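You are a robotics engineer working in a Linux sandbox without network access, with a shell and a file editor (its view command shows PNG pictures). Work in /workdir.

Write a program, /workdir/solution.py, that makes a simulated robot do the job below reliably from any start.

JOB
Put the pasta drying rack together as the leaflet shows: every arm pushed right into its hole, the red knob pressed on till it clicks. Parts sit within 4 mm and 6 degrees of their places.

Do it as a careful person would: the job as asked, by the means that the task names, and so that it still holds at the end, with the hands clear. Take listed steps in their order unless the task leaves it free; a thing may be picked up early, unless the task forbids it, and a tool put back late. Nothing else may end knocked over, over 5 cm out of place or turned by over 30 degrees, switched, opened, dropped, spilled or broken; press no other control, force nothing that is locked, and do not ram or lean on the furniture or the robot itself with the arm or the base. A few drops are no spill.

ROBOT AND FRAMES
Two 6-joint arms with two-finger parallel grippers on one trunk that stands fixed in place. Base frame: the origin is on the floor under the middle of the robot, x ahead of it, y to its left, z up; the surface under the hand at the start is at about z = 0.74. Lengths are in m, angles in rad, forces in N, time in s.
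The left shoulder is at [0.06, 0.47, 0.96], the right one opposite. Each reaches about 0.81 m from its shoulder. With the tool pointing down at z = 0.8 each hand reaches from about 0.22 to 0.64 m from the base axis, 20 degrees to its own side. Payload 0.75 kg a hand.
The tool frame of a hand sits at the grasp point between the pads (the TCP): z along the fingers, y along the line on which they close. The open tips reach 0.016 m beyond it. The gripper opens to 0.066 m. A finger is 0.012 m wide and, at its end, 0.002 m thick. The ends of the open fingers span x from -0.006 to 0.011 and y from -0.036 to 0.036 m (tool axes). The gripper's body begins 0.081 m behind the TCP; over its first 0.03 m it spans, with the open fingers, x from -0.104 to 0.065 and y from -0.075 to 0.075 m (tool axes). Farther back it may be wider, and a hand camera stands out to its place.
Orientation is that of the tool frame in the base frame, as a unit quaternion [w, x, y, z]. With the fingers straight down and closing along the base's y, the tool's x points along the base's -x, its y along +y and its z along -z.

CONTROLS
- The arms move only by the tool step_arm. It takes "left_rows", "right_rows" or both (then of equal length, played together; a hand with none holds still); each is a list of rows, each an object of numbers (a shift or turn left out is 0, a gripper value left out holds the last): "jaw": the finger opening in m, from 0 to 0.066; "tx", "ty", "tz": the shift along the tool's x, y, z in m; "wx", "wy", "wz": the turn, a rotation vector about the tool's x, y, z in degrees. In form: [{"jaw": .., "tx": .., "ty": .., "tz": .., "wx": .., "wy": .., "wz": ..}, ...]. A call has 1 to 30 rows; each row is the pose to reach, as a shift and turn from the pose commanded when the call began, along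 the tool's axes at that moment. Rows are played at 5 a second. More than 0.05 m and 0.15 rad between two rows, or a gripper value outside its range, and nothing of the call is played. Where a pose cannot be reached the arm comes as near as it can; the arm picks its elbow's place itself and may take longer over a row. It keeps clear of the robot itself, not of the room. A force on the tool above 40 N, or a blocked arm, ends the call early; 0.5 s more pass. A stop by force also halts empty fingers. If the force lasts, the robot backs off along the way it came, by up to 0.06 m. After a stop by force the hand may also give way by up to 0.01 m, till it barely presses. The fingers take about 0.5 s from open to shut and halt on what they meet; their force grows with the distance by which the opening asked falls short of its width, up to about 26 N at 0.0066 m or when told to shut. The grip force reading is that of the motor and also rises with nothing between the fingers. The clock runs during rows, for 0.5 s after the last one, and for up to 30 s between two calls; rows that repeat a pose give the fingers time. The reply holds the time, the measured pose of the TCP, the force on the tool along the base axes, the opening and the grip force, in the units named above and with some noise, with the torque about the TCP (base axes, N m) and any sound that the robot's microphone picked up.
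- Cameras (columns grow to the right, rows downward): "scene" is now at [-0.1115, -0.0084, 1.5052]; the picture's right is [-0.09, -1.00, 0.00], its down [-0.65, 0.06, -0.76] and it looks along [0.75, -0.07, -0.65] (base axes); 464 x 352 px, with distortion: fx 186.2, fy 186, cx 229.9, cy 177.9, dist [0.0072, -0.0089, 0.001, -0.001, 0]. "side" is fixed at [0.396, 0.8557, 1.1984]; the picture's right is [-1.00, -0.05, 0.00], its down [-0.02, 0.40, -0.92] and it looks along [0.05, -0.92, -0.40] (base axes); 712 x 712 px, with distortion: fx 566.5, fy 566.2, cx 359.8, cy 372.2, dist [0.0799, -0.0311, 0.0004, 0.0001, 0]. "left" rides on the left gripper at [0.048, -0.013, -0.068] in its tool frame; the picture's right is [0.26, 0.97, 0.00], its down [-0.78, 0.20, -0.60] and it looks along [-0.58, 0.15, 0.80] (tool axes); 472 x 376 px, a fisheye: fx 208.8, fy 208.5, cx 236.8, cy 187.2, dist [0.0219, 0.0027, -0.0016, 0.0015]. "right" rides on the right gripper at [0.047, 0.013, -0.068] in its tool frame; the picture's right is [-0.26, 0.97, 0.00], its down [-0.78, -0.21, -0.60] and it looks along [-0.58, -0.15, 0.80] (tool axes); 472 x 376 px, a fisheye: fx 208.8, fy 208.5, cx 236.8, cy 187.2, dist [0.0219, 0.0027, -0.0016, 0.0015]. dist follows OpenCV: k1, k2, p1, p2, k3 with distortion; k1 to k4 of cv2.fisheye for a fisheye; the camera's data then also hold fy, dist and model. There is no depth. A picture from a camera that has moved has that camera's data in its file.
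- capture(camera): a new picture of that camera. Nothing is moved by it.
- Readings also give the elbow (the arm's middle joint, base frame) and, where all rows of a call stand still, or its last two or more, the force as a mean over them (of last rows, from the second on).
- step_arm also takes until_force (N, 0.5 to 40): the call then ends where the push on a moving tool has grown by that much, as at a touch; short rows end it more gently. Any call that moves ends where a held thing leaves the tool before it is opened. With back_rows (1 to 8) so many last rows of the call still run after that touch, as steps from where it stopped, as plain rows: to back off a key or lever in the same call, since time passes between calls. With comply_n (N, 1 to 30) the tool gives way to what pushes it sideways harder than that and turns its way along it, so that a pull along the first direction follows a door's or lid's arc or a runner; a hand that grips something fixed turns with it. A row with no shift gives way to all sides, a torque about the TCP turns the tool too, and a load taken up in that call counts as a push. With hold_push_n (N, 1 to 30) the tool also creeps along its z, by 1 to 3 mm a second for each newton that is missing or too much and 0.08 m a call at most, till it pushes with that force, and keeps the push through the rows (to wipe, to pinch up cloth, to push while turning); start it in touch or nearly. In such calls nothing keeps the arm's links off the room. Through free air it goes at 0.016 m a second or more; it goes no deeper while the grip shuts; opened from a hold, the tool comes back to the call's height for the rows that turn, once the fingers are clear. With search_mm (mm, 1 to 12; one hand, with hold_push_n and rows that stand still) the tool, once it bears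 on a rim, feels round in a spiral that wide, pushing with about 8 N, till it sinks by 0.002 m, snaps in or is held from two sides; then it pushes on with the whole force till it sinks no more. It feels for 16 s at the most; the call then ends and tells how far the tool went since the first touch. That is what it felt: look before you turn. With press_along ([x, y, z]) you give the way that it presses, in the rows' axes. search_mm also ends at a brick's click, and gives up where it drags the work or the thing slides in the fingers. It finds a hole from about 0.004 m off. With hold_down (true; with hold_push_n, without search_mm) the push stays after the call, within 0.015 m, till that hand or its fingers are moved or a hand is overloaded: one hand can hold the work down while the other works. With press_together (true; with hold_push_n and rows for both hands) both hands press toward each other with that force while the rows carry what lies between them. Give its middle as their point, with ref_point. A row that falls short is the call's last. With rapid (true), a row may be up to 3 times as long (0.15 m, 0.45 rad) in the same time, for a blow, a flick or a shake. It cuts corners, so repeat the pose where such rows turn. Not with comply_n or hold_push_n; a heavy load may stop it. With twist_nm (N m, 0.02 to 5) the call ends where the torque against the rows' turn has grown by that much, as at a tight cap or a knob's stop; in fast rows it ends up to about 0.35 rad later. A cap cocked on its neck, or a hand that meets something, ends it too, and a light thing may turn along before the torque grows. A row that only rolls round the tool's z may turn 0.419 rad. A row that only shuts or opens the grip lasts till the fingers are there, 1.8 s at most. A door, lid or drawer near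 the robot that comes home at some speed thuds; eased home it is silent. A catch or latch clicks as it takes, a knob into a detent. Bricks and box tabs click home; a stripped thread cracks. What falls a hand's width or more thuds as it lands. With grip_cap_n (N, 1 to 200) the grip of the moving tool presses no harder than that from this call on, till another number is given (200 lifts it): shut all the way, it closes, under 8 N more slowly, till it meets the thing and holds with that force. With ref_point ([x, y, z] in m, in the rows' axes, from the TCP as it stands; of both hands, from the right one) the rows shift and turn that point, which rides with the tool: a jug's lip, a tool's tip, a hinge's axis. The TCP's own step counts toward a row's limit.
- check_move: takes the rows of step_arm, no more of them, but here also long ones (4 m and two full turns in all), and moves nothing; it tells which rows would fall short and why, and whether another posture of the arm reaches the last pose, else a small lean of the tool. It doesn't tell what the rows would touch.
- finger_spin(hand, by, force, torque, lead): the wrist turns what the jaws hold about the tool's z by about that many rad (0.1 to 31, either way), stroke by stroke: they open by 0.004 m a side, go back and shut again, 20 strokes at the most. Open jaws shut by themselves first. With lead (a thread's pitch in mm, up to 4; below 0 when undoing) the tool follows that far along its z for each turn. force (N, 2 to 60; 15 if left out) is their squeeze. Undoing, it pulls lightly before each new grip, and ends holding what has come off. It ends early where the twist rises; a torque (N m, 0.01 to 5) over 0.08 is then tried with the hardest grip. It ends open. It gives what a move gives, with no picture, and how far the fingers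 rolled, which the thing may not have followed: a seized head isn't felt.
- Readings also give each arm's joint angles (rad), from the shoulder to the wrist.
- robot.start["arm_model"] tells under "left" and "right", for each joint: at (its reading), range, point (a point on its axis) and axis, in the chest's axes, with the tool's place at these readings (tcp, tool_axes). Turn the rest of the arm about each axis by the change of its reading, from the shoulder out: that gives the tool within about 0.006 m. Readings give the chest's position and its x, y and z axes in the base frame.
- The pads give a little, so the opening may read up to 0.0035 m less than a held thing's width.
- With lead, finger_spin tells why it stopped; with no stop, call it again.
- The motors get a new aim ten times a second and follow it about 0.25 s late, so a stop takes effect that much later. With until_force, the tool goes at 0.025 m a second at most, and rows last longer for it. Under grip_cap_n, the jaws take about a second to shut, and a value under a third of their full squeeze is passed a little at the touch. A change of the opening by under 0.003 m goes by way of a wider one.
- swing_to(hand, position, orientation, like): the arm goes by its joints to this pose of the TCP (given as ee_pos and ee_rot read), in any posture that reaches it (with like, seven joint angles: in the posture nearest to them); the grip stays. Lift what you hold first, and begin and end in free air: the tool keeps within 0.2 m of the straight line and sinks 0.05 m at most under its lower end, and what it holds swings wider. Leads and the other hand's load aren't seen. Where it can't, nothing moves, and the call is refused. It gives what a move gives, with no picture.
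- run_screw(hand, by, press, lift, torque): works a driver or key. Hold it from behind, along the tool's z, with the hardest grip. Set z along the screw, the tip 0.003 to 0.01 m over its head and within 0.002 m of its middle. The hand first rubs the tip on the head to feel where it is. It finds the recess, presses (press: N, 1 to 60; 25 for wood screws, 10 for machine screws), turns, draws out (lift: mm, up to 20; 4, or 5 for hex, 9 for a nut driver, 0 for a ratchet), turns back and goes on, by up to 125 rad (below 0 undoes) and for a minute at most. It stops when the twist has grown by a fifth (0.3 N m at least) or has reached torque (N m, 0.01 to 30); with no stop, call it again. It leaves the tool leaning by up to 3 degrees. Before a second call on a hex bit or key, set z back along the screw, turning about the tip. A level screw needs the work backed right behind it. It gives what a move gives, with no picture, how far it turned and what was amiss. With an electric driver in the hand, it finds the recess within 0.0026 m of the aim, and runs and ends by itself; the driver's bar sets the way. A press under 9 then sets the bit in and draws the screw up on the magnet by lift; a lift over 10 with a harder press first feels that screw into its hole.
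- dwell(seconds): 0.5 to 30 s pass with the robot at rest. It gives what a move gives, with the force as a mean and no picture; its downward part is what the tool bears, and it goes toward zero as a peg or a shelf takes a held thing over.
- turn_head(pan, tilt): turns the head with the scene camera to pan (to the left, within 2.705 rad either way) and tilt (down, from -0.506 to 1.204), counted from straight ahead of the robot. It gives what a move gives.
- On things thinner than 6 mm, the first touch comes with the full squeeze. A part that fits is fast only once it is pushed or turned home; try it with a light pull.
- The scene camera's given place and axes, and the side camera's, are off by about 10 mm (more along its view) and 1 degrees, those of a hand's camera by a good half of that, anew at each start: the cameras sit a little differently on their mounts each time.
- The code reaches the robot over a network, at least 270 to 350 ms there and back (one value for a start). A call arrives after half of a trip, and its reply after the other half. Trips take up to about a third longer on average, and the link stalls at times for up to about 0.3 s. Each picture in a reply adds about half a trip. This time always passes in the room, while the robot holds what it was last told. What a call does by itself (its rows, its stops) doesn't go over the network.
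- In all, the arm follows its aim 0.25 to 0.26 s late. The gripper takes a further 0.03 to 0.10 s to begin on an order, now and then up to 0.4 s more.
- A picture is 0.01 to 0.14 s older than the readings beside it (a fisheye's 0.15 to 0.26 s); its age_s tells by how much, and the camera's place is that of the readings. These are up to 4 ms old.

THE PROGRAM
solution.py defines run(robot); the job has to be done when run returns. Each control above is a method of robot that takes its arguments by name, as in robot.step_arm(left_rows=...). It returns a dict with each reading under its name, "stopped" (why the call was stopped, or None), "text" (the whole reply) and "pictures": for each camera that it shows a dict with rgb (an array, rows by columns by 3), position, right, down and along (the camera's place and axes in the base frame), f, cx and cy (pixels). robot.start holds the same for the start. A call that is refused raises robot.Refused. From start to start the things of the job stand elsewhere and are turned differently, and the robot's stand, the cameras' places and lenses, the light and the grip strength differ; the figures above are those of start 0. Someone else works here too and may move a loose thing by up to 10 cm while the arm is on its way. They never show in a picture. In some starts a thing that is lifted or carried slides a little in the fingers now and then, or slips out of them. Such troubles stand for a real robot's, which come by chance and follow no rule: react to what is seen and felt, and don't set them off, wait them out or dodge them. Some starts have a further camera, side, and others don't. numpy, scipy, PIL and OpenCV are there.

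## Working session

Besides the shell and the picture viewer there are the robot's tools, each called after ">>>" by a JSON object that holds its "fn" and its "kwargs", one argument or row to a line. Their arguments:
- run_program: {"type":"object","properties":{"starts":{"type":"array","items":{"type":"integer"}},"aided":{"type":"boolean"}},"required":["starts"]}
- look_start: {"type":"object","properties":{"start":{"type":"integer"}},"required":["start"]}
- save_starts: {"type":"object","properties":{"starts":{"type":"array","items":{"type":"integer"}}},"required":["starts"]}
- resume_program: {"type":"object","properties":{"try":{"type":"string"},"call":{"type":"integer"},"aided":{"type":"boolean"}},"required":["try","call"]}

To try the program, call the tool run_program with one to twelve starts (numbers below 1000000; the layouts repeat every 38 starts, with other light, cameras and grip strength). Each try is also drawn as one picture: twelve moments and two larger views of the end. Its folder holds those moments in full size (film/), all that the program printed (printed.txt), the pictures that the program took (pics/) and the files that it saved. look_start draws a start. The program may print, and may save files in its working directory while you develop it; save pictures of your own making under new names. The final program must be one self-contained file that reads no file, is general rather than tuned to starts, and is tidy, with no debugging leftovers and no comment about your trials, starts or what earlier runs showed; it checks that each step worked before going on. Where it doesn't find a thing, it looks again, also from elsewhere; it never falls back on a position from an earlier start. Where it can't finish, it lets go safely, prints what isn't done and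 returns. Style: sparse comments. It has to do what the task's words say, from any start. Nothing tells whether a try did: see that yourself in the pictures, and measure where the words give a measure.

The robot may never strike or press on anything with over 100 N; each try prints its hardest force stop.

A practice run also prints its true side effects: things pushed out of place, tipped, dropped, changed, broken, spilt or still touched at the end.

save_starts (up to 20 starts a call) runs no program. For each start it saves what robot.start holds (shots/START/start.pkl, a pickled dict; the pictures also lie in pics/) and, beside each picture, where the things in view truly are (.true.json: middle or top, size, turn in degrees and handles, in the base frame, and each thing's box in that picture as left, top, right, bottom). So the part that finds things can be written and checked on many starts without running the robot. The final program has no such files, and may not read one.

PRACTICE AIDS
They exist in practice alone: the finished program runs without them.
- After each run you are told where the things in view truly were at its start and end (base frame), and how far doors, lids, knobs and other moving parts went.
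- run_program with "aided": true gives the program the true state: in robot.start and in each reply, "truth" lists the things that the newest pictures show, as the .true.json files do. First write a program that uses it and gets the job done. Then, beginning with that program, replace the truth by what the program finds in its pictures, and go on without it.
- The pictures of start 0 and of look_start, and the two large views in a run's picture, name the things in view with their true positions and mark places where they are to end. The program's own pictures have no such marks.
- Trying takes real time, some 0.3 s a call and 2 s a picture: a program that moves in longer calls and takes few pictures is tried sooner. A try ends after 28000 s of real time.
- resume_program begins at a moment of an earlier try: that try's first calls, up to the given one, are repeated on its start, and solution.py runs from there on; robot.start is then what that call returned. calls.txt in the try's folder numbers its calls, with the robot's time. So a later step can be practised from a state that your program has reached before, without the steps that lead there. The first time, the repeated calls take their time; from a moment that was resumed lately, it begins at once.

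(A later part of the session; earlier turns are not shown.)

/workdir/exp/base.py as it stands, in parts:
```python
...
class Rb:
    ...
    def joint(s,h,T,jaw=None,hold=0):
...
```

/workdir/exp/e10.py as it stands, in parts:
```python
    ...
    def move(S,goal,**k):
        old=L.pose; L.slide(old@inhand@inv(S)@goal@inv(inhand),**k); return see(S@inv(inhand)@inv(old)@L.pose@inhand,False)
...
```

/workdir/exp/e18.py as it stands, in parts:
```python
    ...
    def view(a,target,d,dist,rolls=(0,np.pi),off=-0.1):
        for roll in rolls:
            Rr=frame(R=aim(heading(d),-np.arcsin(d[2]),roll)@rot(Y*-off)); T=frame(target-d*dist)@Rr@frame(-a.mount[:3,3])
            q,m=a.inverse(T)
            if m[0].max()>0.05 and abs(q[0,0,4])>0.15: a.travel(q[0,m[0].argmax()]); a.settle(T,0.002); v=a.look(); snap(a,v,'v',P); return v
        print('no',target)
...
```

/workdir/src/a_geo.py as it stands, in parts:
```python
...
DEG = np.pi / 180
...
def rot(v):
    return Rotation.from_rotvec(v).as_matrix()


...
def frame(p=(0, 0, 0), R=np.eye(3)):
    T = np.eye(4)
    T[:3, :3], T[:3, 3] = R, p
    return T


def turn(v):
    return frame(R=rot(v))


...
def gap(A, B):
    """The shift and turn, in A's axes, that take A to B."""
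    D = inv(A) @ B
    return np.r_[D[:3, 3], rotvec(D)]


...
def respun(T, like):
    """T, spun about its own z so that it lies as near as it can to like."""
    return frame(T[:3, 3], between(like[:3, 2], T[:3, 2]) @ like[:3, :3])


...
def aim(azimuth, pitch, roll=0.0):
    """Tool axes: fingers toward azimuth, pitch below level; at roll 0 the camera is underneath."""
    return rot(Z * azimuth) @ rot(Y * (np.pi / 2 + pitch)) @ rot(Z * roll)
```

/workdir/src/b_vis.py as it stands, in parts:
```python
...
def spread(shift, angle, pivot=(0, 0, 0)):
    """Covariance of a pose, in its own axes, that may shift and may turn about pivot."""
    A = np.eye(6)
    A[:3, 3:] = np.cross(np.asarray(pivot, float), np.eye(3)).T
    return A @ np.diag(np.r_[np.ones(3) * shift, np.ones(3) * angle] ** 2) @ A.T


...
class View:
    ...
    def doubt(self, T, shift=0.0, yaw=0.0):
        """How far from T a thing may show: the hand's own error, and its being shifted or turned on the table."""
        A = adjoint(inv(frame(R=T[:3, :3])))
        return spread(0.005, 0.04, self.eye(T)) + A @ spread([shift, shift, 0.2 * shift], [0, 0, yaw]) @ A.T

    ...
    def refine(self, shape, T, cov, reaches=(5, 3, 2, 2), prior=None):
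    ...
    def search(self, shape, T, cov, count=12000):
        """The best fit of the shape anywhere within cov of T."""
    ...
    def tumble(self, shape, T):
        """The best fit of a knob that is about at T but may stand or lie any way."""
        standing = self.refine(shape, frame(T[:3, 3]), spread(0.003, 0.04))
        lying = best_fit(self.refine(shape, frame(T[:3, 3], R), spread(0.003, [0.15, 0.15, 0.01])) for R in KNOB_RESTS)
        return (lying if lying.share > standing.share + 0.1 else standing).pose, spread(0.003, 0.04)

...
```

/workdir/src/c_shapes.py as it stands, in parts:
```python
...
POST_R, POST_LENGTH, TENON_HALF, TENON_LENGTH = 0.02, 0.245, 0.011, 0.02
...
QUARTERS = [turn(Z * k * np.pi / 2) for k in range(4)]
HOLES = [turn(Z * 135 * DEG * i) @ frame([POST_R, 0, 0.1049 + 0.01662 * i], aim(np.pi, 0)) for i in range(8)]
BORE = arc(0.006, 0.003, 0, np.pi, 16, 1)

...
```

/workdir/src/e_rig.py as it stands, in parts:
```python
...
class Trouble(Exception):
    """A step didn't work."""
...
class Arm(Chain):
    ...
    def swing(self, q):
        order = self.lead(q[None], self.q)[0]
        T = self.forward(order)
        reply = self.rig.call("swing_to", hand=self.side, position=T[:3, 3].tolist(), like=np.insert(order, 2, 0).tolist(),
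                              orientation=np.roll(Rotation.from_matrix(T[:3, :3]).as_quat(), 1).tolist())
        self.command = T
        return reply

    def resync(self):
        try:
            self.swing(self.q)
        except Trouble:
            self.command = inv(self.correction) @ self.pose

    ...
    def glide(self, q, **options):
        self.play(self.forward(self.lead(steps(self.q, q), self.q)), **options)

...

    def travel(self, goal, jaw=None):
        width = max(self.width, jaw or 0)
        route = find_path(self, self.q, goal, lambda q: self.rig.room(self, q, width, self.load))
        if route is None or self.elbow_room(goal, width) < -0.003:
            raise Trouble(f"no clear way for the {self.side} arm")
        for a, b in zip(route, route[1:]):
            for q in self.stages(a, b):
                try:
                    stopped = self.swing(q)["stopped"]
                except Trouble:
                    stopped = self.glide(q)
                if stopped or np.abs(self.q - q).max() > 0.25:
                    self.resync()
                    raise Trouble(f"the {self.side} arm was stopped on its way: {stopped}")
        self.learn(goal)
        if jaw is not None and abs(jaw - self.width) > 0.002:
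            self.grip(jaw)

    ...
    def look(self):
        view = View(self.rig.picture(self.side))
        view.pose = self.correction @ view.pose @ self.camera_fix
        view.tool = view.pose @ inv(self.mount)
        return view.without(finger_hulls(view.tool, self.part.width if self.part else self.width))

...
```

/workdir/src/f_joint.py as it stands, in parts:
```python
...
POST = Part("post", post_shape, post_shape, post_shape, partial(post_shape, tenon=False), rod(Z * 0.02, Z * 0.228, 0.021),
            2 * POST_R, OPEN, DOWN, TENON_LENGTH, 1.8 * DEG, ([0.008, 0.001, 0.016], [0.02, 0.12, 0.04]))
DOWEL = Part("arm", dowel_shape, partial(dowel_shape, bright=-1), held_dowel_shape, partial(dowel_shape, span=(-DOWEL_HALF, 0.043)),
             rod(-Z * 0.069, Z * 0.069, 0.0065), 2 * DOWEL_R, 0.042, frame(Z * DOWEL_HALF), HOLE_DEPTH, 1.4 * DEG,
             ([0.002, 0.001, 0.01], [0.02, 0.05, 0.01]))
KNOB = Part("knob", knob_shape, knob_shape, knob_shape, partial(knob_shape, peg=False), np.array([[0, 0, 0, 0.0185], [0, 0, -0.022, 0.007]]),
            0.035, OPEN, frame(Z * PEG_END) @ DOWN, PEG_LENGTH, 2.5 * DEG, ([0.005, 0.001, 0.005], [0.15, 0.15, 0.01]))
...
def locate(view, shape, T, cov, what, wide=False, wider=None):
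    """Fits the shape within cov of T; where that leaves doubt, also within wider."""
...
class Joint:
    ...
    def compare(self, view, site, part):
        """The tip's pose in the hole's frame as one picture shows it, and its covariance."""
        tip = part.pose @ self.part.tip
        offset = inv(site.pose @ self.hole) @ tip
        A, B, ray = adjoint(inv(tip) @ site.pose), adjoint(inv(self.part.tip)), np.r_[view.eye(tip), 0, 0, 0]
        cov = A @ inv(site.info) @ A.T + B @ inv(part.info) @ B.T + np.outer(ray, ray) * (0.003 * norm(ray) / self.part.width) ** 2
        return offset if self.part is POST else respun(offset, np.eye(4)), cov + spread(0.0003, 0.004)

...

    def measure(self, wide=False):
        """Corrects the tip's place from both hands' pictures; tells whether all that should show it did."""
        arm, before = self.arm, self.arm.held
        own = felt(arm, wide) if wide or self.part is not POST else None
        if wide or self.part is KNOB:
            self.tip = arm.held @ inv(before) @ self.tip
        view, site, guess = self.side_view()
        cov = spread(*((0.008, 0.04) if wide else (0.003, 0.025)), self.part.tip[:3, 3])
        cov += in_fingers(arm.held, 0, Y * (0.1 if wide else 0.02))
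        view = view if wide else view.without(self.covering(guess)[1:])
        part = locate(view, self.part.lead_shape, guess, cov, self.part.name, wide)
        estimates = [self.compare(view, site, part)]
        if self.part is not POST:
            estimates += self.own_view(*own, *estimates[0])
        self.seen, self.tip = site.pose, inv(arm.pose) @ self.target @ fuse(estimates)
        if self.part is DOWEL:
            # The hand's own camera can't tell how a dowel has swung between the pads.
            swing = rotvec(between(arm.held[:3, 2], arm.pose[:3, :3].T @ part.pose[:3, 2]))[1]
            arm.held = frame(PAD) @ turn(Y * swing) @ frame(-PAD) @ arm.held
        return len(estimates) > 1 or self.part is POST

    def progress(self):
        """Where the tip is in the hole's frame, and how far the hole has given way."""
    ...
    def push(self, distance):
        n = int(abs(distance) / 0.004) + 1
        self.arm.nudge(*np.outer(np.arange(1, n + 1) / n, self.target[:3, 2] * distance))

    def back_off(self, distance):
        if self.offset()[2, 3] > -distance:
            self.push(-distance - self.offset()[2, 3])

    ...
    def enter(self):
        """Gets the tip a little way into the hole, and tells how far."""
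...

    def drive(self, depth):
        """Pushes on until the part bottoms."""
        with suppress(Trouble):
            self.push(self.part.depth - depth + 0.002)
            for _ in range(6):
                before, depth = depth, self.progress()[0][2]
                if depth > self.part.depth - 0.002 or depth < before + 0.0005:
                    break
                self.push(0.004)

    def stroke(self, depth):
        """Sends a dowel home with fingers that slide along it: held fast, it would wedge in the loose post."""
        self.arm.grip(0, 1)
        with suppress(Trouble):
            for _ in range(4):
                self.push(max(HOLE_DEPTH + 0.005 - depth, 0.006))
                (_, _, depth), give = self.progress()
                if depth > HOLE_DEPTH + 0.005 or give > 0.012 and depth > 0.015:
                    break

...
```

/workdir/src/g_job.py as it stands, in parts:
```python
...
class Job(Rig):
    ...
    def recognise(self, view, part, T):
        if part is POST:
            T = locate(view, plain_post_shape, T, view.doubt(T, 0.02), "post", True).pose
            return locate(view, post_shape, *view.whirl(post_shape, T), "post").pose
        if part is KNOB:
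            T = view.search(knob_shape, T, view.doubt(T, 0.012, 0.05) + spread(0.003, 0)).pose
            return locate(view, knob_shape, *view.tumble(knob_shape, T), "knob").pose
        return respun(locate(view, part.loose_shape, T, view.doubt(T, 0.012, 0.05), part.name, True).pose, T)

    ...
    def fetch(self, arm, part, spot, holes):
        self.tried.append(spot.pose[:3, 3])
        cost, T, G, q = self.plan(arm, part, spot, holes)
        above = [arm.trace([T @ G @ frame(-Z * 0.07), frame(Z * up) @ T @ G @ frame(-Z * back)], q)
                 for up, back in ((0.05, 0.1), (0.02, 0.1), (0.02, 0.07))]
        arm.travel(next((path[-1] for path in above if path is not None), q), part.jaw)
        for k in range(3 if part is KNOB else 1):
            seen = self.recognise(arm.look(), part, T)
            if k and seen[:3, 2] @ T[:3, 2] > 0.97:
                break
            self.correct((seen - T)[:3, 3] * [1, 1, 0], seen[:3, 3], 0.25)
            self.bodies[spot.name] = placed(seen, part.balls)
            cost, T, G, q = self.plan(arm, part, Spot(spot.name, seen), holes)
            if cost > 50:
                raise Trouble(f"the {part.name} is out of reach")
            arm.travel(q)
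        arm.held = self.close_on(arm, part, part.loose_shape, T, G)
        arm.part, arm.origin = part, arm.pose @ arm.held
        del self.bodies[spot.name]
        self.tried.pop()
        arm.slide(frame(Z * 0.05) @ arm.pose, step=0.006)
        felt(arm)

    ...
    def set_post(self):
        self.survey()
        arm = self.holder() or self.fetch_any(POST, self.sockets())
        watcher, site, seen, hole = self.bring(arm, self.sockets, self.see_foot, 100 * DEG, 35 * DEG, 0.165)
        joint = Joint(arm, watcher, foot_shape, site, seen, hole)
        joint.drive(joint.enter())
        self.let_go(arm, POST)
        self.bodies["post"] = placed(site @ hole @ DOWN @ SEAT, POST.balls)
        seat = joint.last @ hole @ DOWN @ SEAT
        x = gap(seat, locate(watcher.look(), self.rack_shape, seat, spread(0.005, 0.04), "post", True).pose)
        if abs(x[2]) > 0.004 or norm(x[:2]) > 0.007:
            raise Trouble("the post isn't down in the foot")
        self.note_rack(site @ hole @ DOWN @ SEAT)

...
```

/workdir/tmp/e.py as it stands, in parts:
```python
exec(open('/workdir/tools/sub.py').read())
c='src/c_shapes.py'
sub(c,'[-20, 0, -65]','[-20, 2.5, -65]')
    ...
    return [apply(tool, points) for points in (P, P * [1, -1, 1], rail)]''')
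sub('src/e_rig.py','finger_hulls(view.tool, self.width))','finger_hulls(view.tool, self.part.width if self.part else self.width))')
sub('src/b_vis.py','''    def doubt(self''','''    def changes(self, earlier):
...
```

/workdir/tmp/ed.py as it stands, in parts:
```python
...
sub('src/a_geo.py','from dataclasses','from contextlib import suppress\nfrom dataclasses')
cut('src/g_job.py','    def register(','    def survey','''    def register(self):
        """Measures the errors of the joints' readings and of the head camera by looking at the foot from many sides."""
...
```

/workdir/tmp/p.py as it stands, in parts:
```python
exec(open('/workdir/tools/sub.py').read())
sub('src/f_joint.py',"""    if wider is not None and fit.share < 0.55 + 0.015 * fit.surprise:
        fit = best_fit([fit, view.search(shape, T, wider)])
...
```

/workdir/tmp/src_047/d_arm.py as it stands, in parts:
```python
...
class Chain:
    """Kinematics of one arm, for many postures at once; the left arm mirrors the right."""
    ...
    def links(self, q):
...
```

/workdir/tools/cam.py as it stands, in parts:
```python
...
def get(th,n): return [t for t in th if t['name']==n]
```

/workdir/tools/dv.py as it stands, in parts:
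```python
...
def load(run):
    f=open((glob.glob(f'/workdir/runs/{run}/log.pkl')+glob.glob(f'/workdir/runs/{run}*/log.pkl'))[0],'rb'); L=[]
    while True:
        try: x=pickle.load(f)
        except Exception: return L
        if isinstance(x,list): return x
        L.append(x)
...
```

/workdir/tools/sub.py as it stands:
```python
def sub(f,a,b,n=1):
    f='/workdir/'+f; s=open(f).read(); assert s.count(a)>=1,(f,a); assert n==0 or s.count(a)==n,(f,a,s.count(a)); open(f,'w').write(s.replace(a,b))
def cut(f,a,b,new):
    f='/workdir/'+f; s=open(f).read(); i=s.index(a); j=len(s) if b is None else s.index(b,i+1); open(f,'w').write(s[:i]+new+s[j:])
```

```bash
cd /workdir && cat > tmp/t10.py <<'EOF'
exec(open('/workdir/tools/dv.py').read())
run=sys.argv[1]; L=load(run); side=sys.argv[4]; C=Chain(side)
for i in range(int(sys.argv[2]),int(sys.argv[3])):
    n,k,o=L[i]
    if 'left_ee_pos' not in o: continue
    p=[(t['centre'],t['tilt']) for t in o.get('truth',[]) if t['name']=='rack post']
    q=np.delete(o[side+'_joint angles'],2)
    print(i,n,k.get('hand',''),round(o['t'],1),np.round(o[side+'_ee_pos'],3),q.round(2),'reach %.3f'%norm(C.links(q)[1][0]-C.shoulder),o[side+'_wrist_force'],p,'STOP' if o['stopped'] else '', np.round(np.delete(k['like'],2),2) if k.get('hand')==side else '')
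EOF
python tmp/t10.py 048_start116 64 88 left; python tmp/t10.py 048_start114 50 75 left | grep -B3 -A3 STOP
for f in runs/04[2-8]_*/dev.txt; do awk '/STEP set_post/{f=1} /STEP set_dowel|STEP lay|STEP set_knob/{f=0} f&&/progress/{l=$0} END{print l}' $f | sed 's/\[ */[/g' | awk '{printf "%s ",$3}'; done
```

```text
64 step_arm  98.7 [0.654 0.039 0.966] [ 0.61  0.88  0.78  0.1   0.5  -0.23] reach 0.581 [2.1, 0.6, 3.2] [([0.661, 0.045, 0.862], 0)]  
65 step_arm  100.1 [0.654 0.038 0.965] [ 0.62  0.88  0.78  0.09  0.5  -0.22] reach 0.581 [-2.5, 2.9, 1.8] [([0.661, 0.045, 0.863], 0)]  
66 step_arm  103.0 [0.654 0.038 1.008] [ 0.62  0.89  0.63  0.06  0.65 -0.19] reach 0.592 [-20.7, 14.8, -5.7] [([0.661, 0.045, 0.905], 0)]  
68 swing_to right 106.0 [0.655 0.038 1.01 ] [ 0.62  0.89  0.62  0.06  0.66 -0.19] reach 0.592 [-18.4, 12.7, -4.5] [([0.662, 0.045, 0.907], 0)]  
69 swing_to right 107.9 [0.655 0.038 1.01 ] [ 0.62  0.89  0.62  0.06  0.66 -0.19] reach 0.592 [-15.4, 10.2, -4.7] [([0.662, 0.045, 0.907], 0)]  
71 swing_to left 110.2 [0.632 0.032 0.989] [ 0.67  0.88  0.64 -0.1   0.76  0.04] reach 0.591 [-4.5, 2.7, -5.7] [([0.627, 0.043, 0.886], 7)] STOP [ 0.77  0.57  0.6  -0.33  0.94  0.37]
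72 swing_to left 111.3 [0.633 0.033 0.994] [ 0.67  0.88  0.62 -0.1   0.77  0.05] reach 0.592 [-9.6, 6.2, -4.7] [([0.628, 0.043, 0.891], 7)]  [ 0.67  0.86  0.61 -0.1   0.77  0.06]
73 step_arm  112.6 [0.633 0.032 0.994] [ 0.67  0.88  0.62 -0.1   0.77  0.05] reach 0.592 [-9.0, 6.7, -5.0] [([0.628, 0.043, 0.891], 7)]  
74 swing_to left 114.0 [0.63  0.061 0.987] [ 0.65  0.82  0.73 -0.11  0.81  0.06] reach 0.585 [-15.3, 9.8, -3.0] [([0.629, 0.064, 0.893], 4)] STOP [ 0.45  0.09  1.31 -0.14  0.97  0.12]
75 swing_to left 115.1 [0.63  0.059 0.984] [ 0.65  0.83  0.72 -0.12  0.82  0.07] reach 0.586 [-10.0, 8.0, -7.1] [([0.632, 0.062, 0.89], 4)]  [ 0.65  0.8   0.7  -0.12  0.82  0.08]
76 step_arm  117.2 [0.613 0.072 1.04 ] [ 0.65  0.72  0.74 -0.12  0.9   0.08] reach 0.584 [23.8, -18.3, 1.7] [([0.615, 0.073, 0.945], 4)]  
77 step_arm  118.5 [0.613 0.072 1.04 ] [ 0.65  0.72  0.74 -0.12  0.9   0.08] reach 0.584 [21.2, -16.2, 1.2] [([0.615, 0.074, 0.945], 4)]  
78 swing_to left 120.3 [0.519 0.28  1.153] [ 0.44  0.04  1.37 -0.15  1.03  0.13] reach 0.504 [13.4, -7.0, 3.8] [([0.513, 0.28, 1.059], 4)]  [ 0.44  0.01  1.37 -0.15  1.04  0.13]
79 swing_to left 122.2 [0.335 0.437 1.135] [ 0.23 -0.64  2.01 -0.16  1.16  0.16] reach 0.373 [7.1, -1.1, 2.4] [([0.321, 0.431, 1.042], 8)]  [ 0.23 -0.66  2.01 -0.17  1.16  0.17]
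80 swing_to right 124.0 [0.335 0.437 1.134] [ 0.23 -0.64  2.01 -0.16  1.16  0.17] reach 0.373 [6.3, -1.0, 1.5] [([0.321, 0.431, 1.041], 8)]  
81 swing_to right 125.8 [0.335 0.437 1.134] [ 0.23 -0.64  2.02 -0.16  1.16  0.17] reach 0.372 [6.0, -0.1, 1.8] [([0.321, 0.431, 1.04], 8)]  
83 swing_to right 128.8 [0.334 0.437 1.133] [ 0.23 -0.65  2.02 -0.16  1.16  0.17] reach 0.372 [5.2, -1.0, 0.7] [([0.32, 0.431, 1.04], 8)]  
84 swing_to right 130.6 [0.334 0.437 1.133] [ 0.23 -0.65  2.02 -0.16  1.16  0.17] reach 0.372 [6.0, -0.5, 0.4] [([0.32, 0.432, 1.04], 8)]  
86 swing_to left 133.5 [0.465 0.259 1.128] [ 0.7  -0.01  1.52 -0.56  1.15  0.74] reach 0.477 [-8.3, 6.1, -6.2] [([0.458, 0.266, 1.031], 3)]  [ 0.7  -0.02  1.51 -0.58  1.14  0.76]
87 swing_to left 135.2 [ 0.432 -0.021  1.031] [ 1.17  0.63  1.03 -0.97  1.13  1.33] reach 0.554 [-7.3, 16.1, -4.1] [([0.456, -0.015, 0.934], 12)]  [ 1.16  0.61  1.02 -0.99  1.13  1.34]
52 step_arm  73.3 [0.696 0.24  0.988] [ 0.45  0.66  1.11 -0.69  0.58  0.86] reach 0.544 [3.7, -2.1, -9.8] [([0.694, 0.237, 0.907], 0)]  
54 swing_to right 76.0 [0.696 0.24  0.99 ] [ 0.45  0.65  1.11 -0.69  0.58  0.86] reach 0.544 [5.3, -1.7, -7.8] [([0.694, 0.237, 0.909], 0)]  
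55 swing_to right 77.6 [0.696 0.24  0.991] [ 0.45  0.65  1.11 -0.69  0.58  0.86] reach 0.544 [4.2, -1.8, -8.3] [([0.694, 0.237, 0.91], 1)]  
57 swing_to left 80.1 [0.657 0.196 1.076] [ 0.58  0.55  1.06 -0.79  0.75  1.02] reach 0.551 [6.1, -3.0, 2.0] [([0.663, 0.188, 0.995], 6)] STOP [ 0.65  0.36  1.03 -0.84  0.81  1.08]
58 swing_to left 81.1 [0.656 0.195 1.076] [ 0.58  0.55  1.06 -0.79  0.75  1.02] reach 0.551 [3.7, -2.1, -1.1] [([0.662, 0.186, 0.995], 6)]  [ 0.58  0.52  1.04 -0.79  0.75  1.02]
59 step_arm  82.3 [0.656 0.195 1.076] [ 0.58  0.55  1.06 -0.79  0.75  1.02] reach 0.551 [3.0, -1.3, -1.6] [([0.662, 0.187, 0.995], 6)]  
60 swing_to left 84.0 [0.52  0.358 1.149] [ 0.39 -0.05  1.54 -0.45  0.96  0.62] reach 0.474 [12.0, -5.1, 2.6] [([0.508, 0.356, 1.069], 8)]  [ 0.39 -0.08  1.54 -0.45  0.97  0.61]
[18.8 [18.5 [18.5 [18.1 [18.5 [18.7 [18.3 [18.2 [18.2 [18.1 [18.6 [18.7 [18.6 [18.6 [18.5 [18.3 [18.4 [18.8 [18.8 [18.7 [17.3 [18.4 [19. [18.6 [19.2 [18.5 [18.6 [18.3 [18.5 [18.6 [18.3 [18.6 [18.8 [18.7 [18.6 [18.5 [18.6 [18.6 [18.4 [18.2 [18.5 [18.7 [18.7 [18.6 [18.3 [18.5 [18.5 [18.7 [17.4 [18.5 [14.8  [18.6 [14.5 [18.5 
```

```bash
cd /workdir && python - <<'EOF'
exec(open('/workdir/tools/sub.py').read())
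S='src/c_shapes.py'
sub(S,'''HOLES = [turn(Z * 135 * DEG * i) @ frame([POST_R, 0, 0.1049 + 0.01662 * i], aim(np.pi, 0)) for i in range(8)]
''','''SPIRAL = {i: frame(Z * 0.01662 * i, rot(Z * 135 * DEG * i)) for i in range(-3, 8)}
HOLES = [SPIRAL[i] @ frame([POST_R, 0, 0.1049], aim(np.pi, 0)) for i in range(8)]
''')
S='src/e_rig.py'
sub(S,'''                try:
                    stopped = self.swing(q)["stopped"]
                except Trouble:
                    stopped = self.glide(q)
                if stopped or np.abs(self.q - q).max() > 0.25:
                    self.resync()
                    raise Trouble(f"the {self.side} arm was stopped on its way: {stopped}")
''','''                self.sweep(q)
''')
sub(S,'''    def travel(self''','''    def sweep(self, q):
        """One joint move. With the post on an outstretched arm it goes slowly, or its inertia would read as a blow."""
        reply = None
        if self.part is not POST or min(self.q[2], q[2]) > 1.25:
            with suppress(Trouble):
                reply = self.swing(q)
        if reply is None:
            self.glide(q)
        if reply and reply["stopped"] or np.abs(self.q - q).max() > 0.25:
            self.resync()
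            raise Trouble(f"the {self.side} arm was stopped on its way")

    def travel(self''')
S='src/f_joint.py'
sub(S,'''        estimates = [self.compare(view, site, part)]
''','''        if wide and self.part is POST:
            self.check_spiral(view, part.pose)
        estimates = [self.compare(view, site, part)]
''')
sub(S,'''    def measure(self''','''    def check_spiral(self, view, T):
        """The holes repeat along their spiral; only the tenon tells whether the post's fit is on the right turn of it."""
        scores = {i: view.refine(post_shape, T @ SPIRAL[i], spread(0.002, 0.02)).score + 3 * (i == 0) for i in range(-3, 4)}
        best = max(scores, key=scores.get)
        if best:
            self.arm.held, self.arm.origin = self.arm.held @ SPIRAL[best], self.arm.origin @ SPIRAL[best]
            raise Trouble("the post faces another way than it seemed to")

    def measure(self''')
cut(S,'    def drive(','    def stroke(','''    def drive(self, depth):
        """Pushes the post on until it bottoms, and tells whether it is right in."""
        with suppress(Trouble):
            self.push(TENON_LENGTH - depth + 0.002)
            for _ in range(6):
                before, depth = depth, self.progress()[0][2]
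                if depth > TENON_LENGTH - 0.002 or depth < before + 0.0005:
                    break
                self.push(0.004)
        return depth > TENON_LENGTH - 0.004

''')
S='src/g_job.py'
sub(S,'''        joint.drive(joint.enter())
''','''        if not joint.drive(joint.enter()):
            joint.back_off(0.03)
            raise Trouble("the post wouldn't go right in")
''')
sub(S,'''        for k in range(3 if part is KNOB else 1):
            seen = self.recognise(arm.look(), part, T)
            if k and seen[:3, 2] @ T[:3, 2] > 0.97:
''','''        for k in range(1 if part is DOWEL else 3):
            seen = self.recognise(arm.look(), part, T)
            if k and norm(gap(T, seen)[3:]) < 0.2:
''')
sub(S,'''            T = view.search(knob_shape, T, view.doubt(T, 0.012, 0.05) + spread(0.003, 0)).pose
            return locate(view, knob_shape, *view.tumble(knob_shape, T), "knob").pose
''','''            ball = view.search(knob_shape, T, view.doubt(T, 0.012, 0.05) + spread(0.003, 0)).pose
            return respun(locate(view, knob_shape, *view.tumble(knob_shape, ball), "knob").pose, T)
''')
EOF
for r in 63 114 115 117; do echo == $r; awk '/STEP lay|STEP set_knob/{f=1} f' runs/048_start$r/dev.txt | grep -v "creep\|cmp\|SURVEY" | cut -c1-190; done; grep LAY runs/048*/dev.txt
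```

```text
== 63
 101 STEP set_knob ()
 105   knob seen [ 0.71   -0.2753  0.7542] tilt 99 head 175 [([0.707, -0.278, 0.758], -84.0, 103)]
 108   knob seen [ 0.7054 -0.2777  0.7578] tilt 101 head 174 [([0.707, -0.278, 0.758], -84.0, 103)]
 109    see knob 0.81 1 [-4.4  2.8  4.1 -0.1  0.7  0.5]
 117   gripped right knob 0.033 [-0.4 -0.6 -0.   0.3 -0.2 -0.1]
 119    see held knob 0.73 1 [ 0.7 -1.2  1.6  1.5  1.2 -0. ]
 126    see held knob 0.86 0 [-1.4  0.1 -0.2 -0.2  2.  -0. ]
 127    see knob 0.81 0 [ 2.   3.  -5.6 -0.6 -0.4  0. ]
 138    progress [9.  0.5] [ 0.  -1.5] 31N [([0.47, 0.003, 1.001], 120.0, 1)] [0]
 139 NOTE step_arm ['heard: snap']
 145    progress [10.5 -3.2] [1.9 0.2] 31N [([0.474, 0.006, 1.003], 120.0, 1)] [1]
 146   pressed True [([0.474, 0.006, 1.003], 120.0, 1)]
 151    see rack 0.81 0 [-1.9 -0.1  0.8  0.2  0.2  0.1]
 151    see knob on the post 0.90 0 [-0.1 -0.3  1.3  0.   0.3  0. ]
 151 STEP stand_clear ()
 156 FINAL [([0.471, 0.003, 1.0], 120.0, 0)] [([0.471, 0.003, 0.867], 105.0, 0)]
 156 END real=268 {'step_arm': 102, 'swing_to': 77, 'capture': 65, 'turn_head': 1}
== 114
 104 STEP lay ()
 108   knob seen [ 0.6193 -0.2532  0.7826] tilt 2 head -40 [([0.615, -0.248, 0.773], 112.0, 0)]
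 110   knob seen [ 0.6199 -0.2544  0.781 ] tilt 1 head -108 [([0.615, -0.248, 0.773], 112.0, 0)]
 111    see knob 0.74 1 [ 0.8 -1.4 -1.7 -0.6 -1.4 -0.2]
 117   gripped right knob 0.0333 [ 0.1  0.  -0.  -0.   0.   0.3]
 119    see held knob 0.70 0 [-2.4  0.4  0.4 -0.5 -1.3  0. ]
 128 PUT BACK
 128 STEP set_knob ()
 131 MOVED top knob [ 0.617 -0.247  0.824] [ 0.459 -0.163  0.756] 70
 134   knob seen [ 0.468  -0.1724  0.7566] tilt 78 head -58 [([0.459, -0.163, 0.756], 47.0, 70)]
 137   knob seen [ 0.4678 -0.1734  0.757 ] tilt 72 head -60 [([0.459, -0.163, 0.756], 47.0, 70)]
 138    see knob 0.79 1 [-0.1 -0.7  0.8  2.8 -1.4 -0.7]
 144   gripped right knob 0.0333 [ 0.9  0.3 -0.6 -0.1 -0.   0. ]
 146    see held knob 0.80 0 [-1.8  0.2 -0.7 -0.2 -3.6  0. ]
 152    see held knob 0.78 0 [-0.2  0.1  0.2  0.  -1.4  0. ]
 153    see knob 0.72 0 [ 6.7  0.3 -1.1 -0.3  1.  -0. ]
 163    progress [7.  0.8] [-0.1 -1.5] 24N [([0.411, 0.002, 1.003], -176.0, 0)] [0]
 164 NOTE step_arm ['heard: snap']
 165   pressed True [([0.411, 0.002, 1.003], -176.0, 0)]
 170    see rack 0.63 0 [ 6.7  4.4  1.2  0.6 -0.8  0.7]
 170    see knob on the post 0.85 2 [ 1.8  0.4  1.   0.2 -0.1 -0. ]
 170 STEP stand_clear ()
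 175 FINAL [([0.412, 0.001, 1.0], -176.0, 0)] [([0.412, 0.001, 0.867], -71.0, 0)]
 175 END real=300 {'step_arm': 92, 'swing_to': 106, 'capture': 69, 'turn_head': 0}
== 115
 100 STEP lay ()
 104   knob seen [ 0.6611 -0.3164  0.7667] tilt 2 head -37 [([0.65, -0.32, 0.761], 125.0, 0)]
 106   knob seen [ 0.6592 -0.3186  0.7696] tilt 1 head 179 [([0.65, -0.32, 0.761], 125.0, 0)]
 107    see knob 0.82 1 [-2.1 -2.   2.8 -0.3 -1.8  0.2]
 113   gripped right knob 0.0331 [0.9 0.  1.  0.  0.1 0.3]
 115    see held knob 0.82 1 [ 0.  -0.6 -0.7  6.4  5.2 -0. ]
 125 PUT BACK
 125 STEP set_knob ()
 128 MOVED top knob [ 0.651 -0.32   0.813] [ 0.505 -0.227  0.758] 103
 131   knob seen [ 0.5088 -0.2201  0.7556] tilt 104 head 127 [([0.505, -0.227, 0.758], -141.0, 103)]
 135   knob seen [ 0.5096 -0.2205  0.755 ] tilt 103 head 127 [([0.505, -0.227, 0.758], -141.0, 103)]
 136    see knob 0.87 0 [ 0.9 -0.3 -0.6 -0.2 -0.3 -0. ]
 143   gripped right knob 0.0328 [ 0.3 -0.9 -0.2  0.2 -0.3 -0.2]
 145    see held knob 0.86 1 [ 0.4 -1.5 -1.1 -0.4 -0.9 -0. ]
 150    see held knob 0.83 0 [ 0.4 -0.2 -0.1  0.5 -0.8 -0. ]
 151    see knob 0.74 0 [ 0.   2.2 -1.3 -1.1  1.1  0. ]
 161    progress [7.1 1.6] [-0.  -1.3] 30N [([0.478, -0.012, 1.002], 109.0, 1)] [0]
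 162 NOTE step_arm ['heard: snap']
 163   pressed True [([0.478, -0.012, 1.002], 109.0, 1)]
 168    see rack 0.69 0 [ 5.   2.4 -1.2  0.6 -0.6  1.8]
 168    see knob on the post 0.79 1 [ 1.3 -0.5  1.2 -0.3 -0.1 -0. ]
 168 STEP stand_clear ()
 173 FINAL [([0.478, -0.012, 1.0], 109.0, 0)] [([0.478, -0.012, 0.867], -63.0, 0)]
 173 END real=307 {'step_arm': 96, 'swing_to': 111, 'capture': 69, 'turn_head': 1}
== 117
 106 STEP lay ()
 110   knob seen [ 0.7392 -0.2953  0.783 ] tilt 1 head -113 [([0.73, -0.298, 0.773], 30.0, 0)]
 112   knob seen [ 0.7372 -0.296   0.7846] tilt 1 head -142 [([0.73, -0.298, 0.773], 30.0, 0)]
 113    see knob 0.82 0 [-2.1 -0.8  1.5 -0.3  0.2 -0.2]
 119   gripped right knob 0.0332 [ 0.5 -0.   0.   0.1 -0.  -0.2]
 121    see held knob 0.81 0 [-1.8 -0.2 -0.4 -0.1 -1.4 -0. ]
 130 PUT BACK
 130 STEP set_knob ()
 133 MOVED top knob [ 0.731 -0.298  0.824] [ 0.583 -0.414  0.758] 103
 136   knob seen [ 0.5921 -0.4158  0.7547] tilt 101 head -98 [([0.583, -0.414, 0.758], 4.0, 103)]
 139   knob seen [ 0.5886 -0.418   0.7571] tilt 102 head -100 [([0.583, -0.414, 0.758], 4.0, 103)]
 140    see knob 0.85 1 [-2.9 -3.1  2.3  2.4  0.5 -0.9]
 146   gripped right knob 0.0328 [ 0.7  0.9  0.9 -0.1 -0.3  0.3]
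 148    see held knob 0.88 1 [-1.5  0.9  0.6 -0.5  0.8  0. ]
 155    see held knob 0.84 0 [ 0.2 -0.1  0.   0.  -0.8 -0. ]
 156    see knob 0.72 0 [ 5.3 -0.2 -0.7 -1.5  1.4  0. ]
 170    progress [8.4 0.3] [0.  2.1] 30N [([0.479, 0.012, 1.003], 59.0, 1)] [0]
 171 NOTE step_arm ['heard: snap']
 172   pressed True [([0.479, 0.012, 1.003], 59.0, 1)]
 177    see rack 0.73 0 [-3.7 -2.7 -0.3 -0.5  0.4  0.5]
 177    see knob on the post 0.85 0 [-0.7 -0.1  2.  -0.5 -0.3 -0. ]
 177 STEP stand_clear ()
 182 FINAL [([0.478, 0.012, 1.0], 59.0, 0)] [([0.478, 0.012, 0.867], 89.0, 0)]
 182 END real=292 {'step_arm': 101, 'swing_to': 99, 'capture': 63, 'turn_head': 1}
runs/048_start114/dev.txt: 104 LAY 103 313.69568247658015
runs/048_start115/dev.txt: 100 LAY 103 85.8840760870619
runs/048_start117/dev.txt: 106 LAY 103 275.39587263098286
```

```bash
cd /workdir && ls && wc -l src/*.py exp/*.py && cat build.sh && ls runs | tail -20
```

```text
__pycache__
build.sh
exp
pics
runs
shots
solution.py
src
start0
tmp
tools
    98 src/a_geo.py
   221 src/b_vis.py
   150 src/c_shapes.py
   100 src/c_tones.py
   153 src/d_arm.py
   259 src/e_rig.py
   229 src/f_joint.py
   617 src/g_job.py
    14 src/z_run.py
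   114 exp/base.py
    96 exp/dev.py
    24 exp/e1.py
    35 exp/e10.py
    34 exp/e11.py
    42 exp/e12.py
    13 exp/e13.py
    17 exp/e14.py
    29 exp/e15.py
    35 exp/e16.py
    20 exp/e17.py
    17 exp/e18.py
    24 exp/e19.py
    27 exp/e2.py
    15 exp/e20.py
    37 exp/e21.py
     8 exp/e22.py
    16 exp/e3.py
    12 exp/e4.py
    14 exp/e5.py
    13 exp/e6.py
    27 exp/e7.py
    24 exp/e8.py
    19 exp/e9.py
     0 exp/full.py
    11 exp/g1.py
    38 exp/jam.py
    24 exp/knob.py
     3 exp/short.py
     8 exp/turn.py
  2637 total
#!/bin/sh
# usage: build.sh [experiment]
if [ -n "$1" ]; then cat src/*.py exp/dev.py exp/$1.py > solution.py; else cat src/*.py > solution.py; fi
python -m py_compile solution.py
046_start86
046_start87
047_start100
047_start102
047_start103
047_start104
047_start105
047_start106
047_start107
047_start108
047_start109
047_start110
047_start111
047_start113
048_start114
048_start115
048_start116
048_start117
048_start25
048_start63
```

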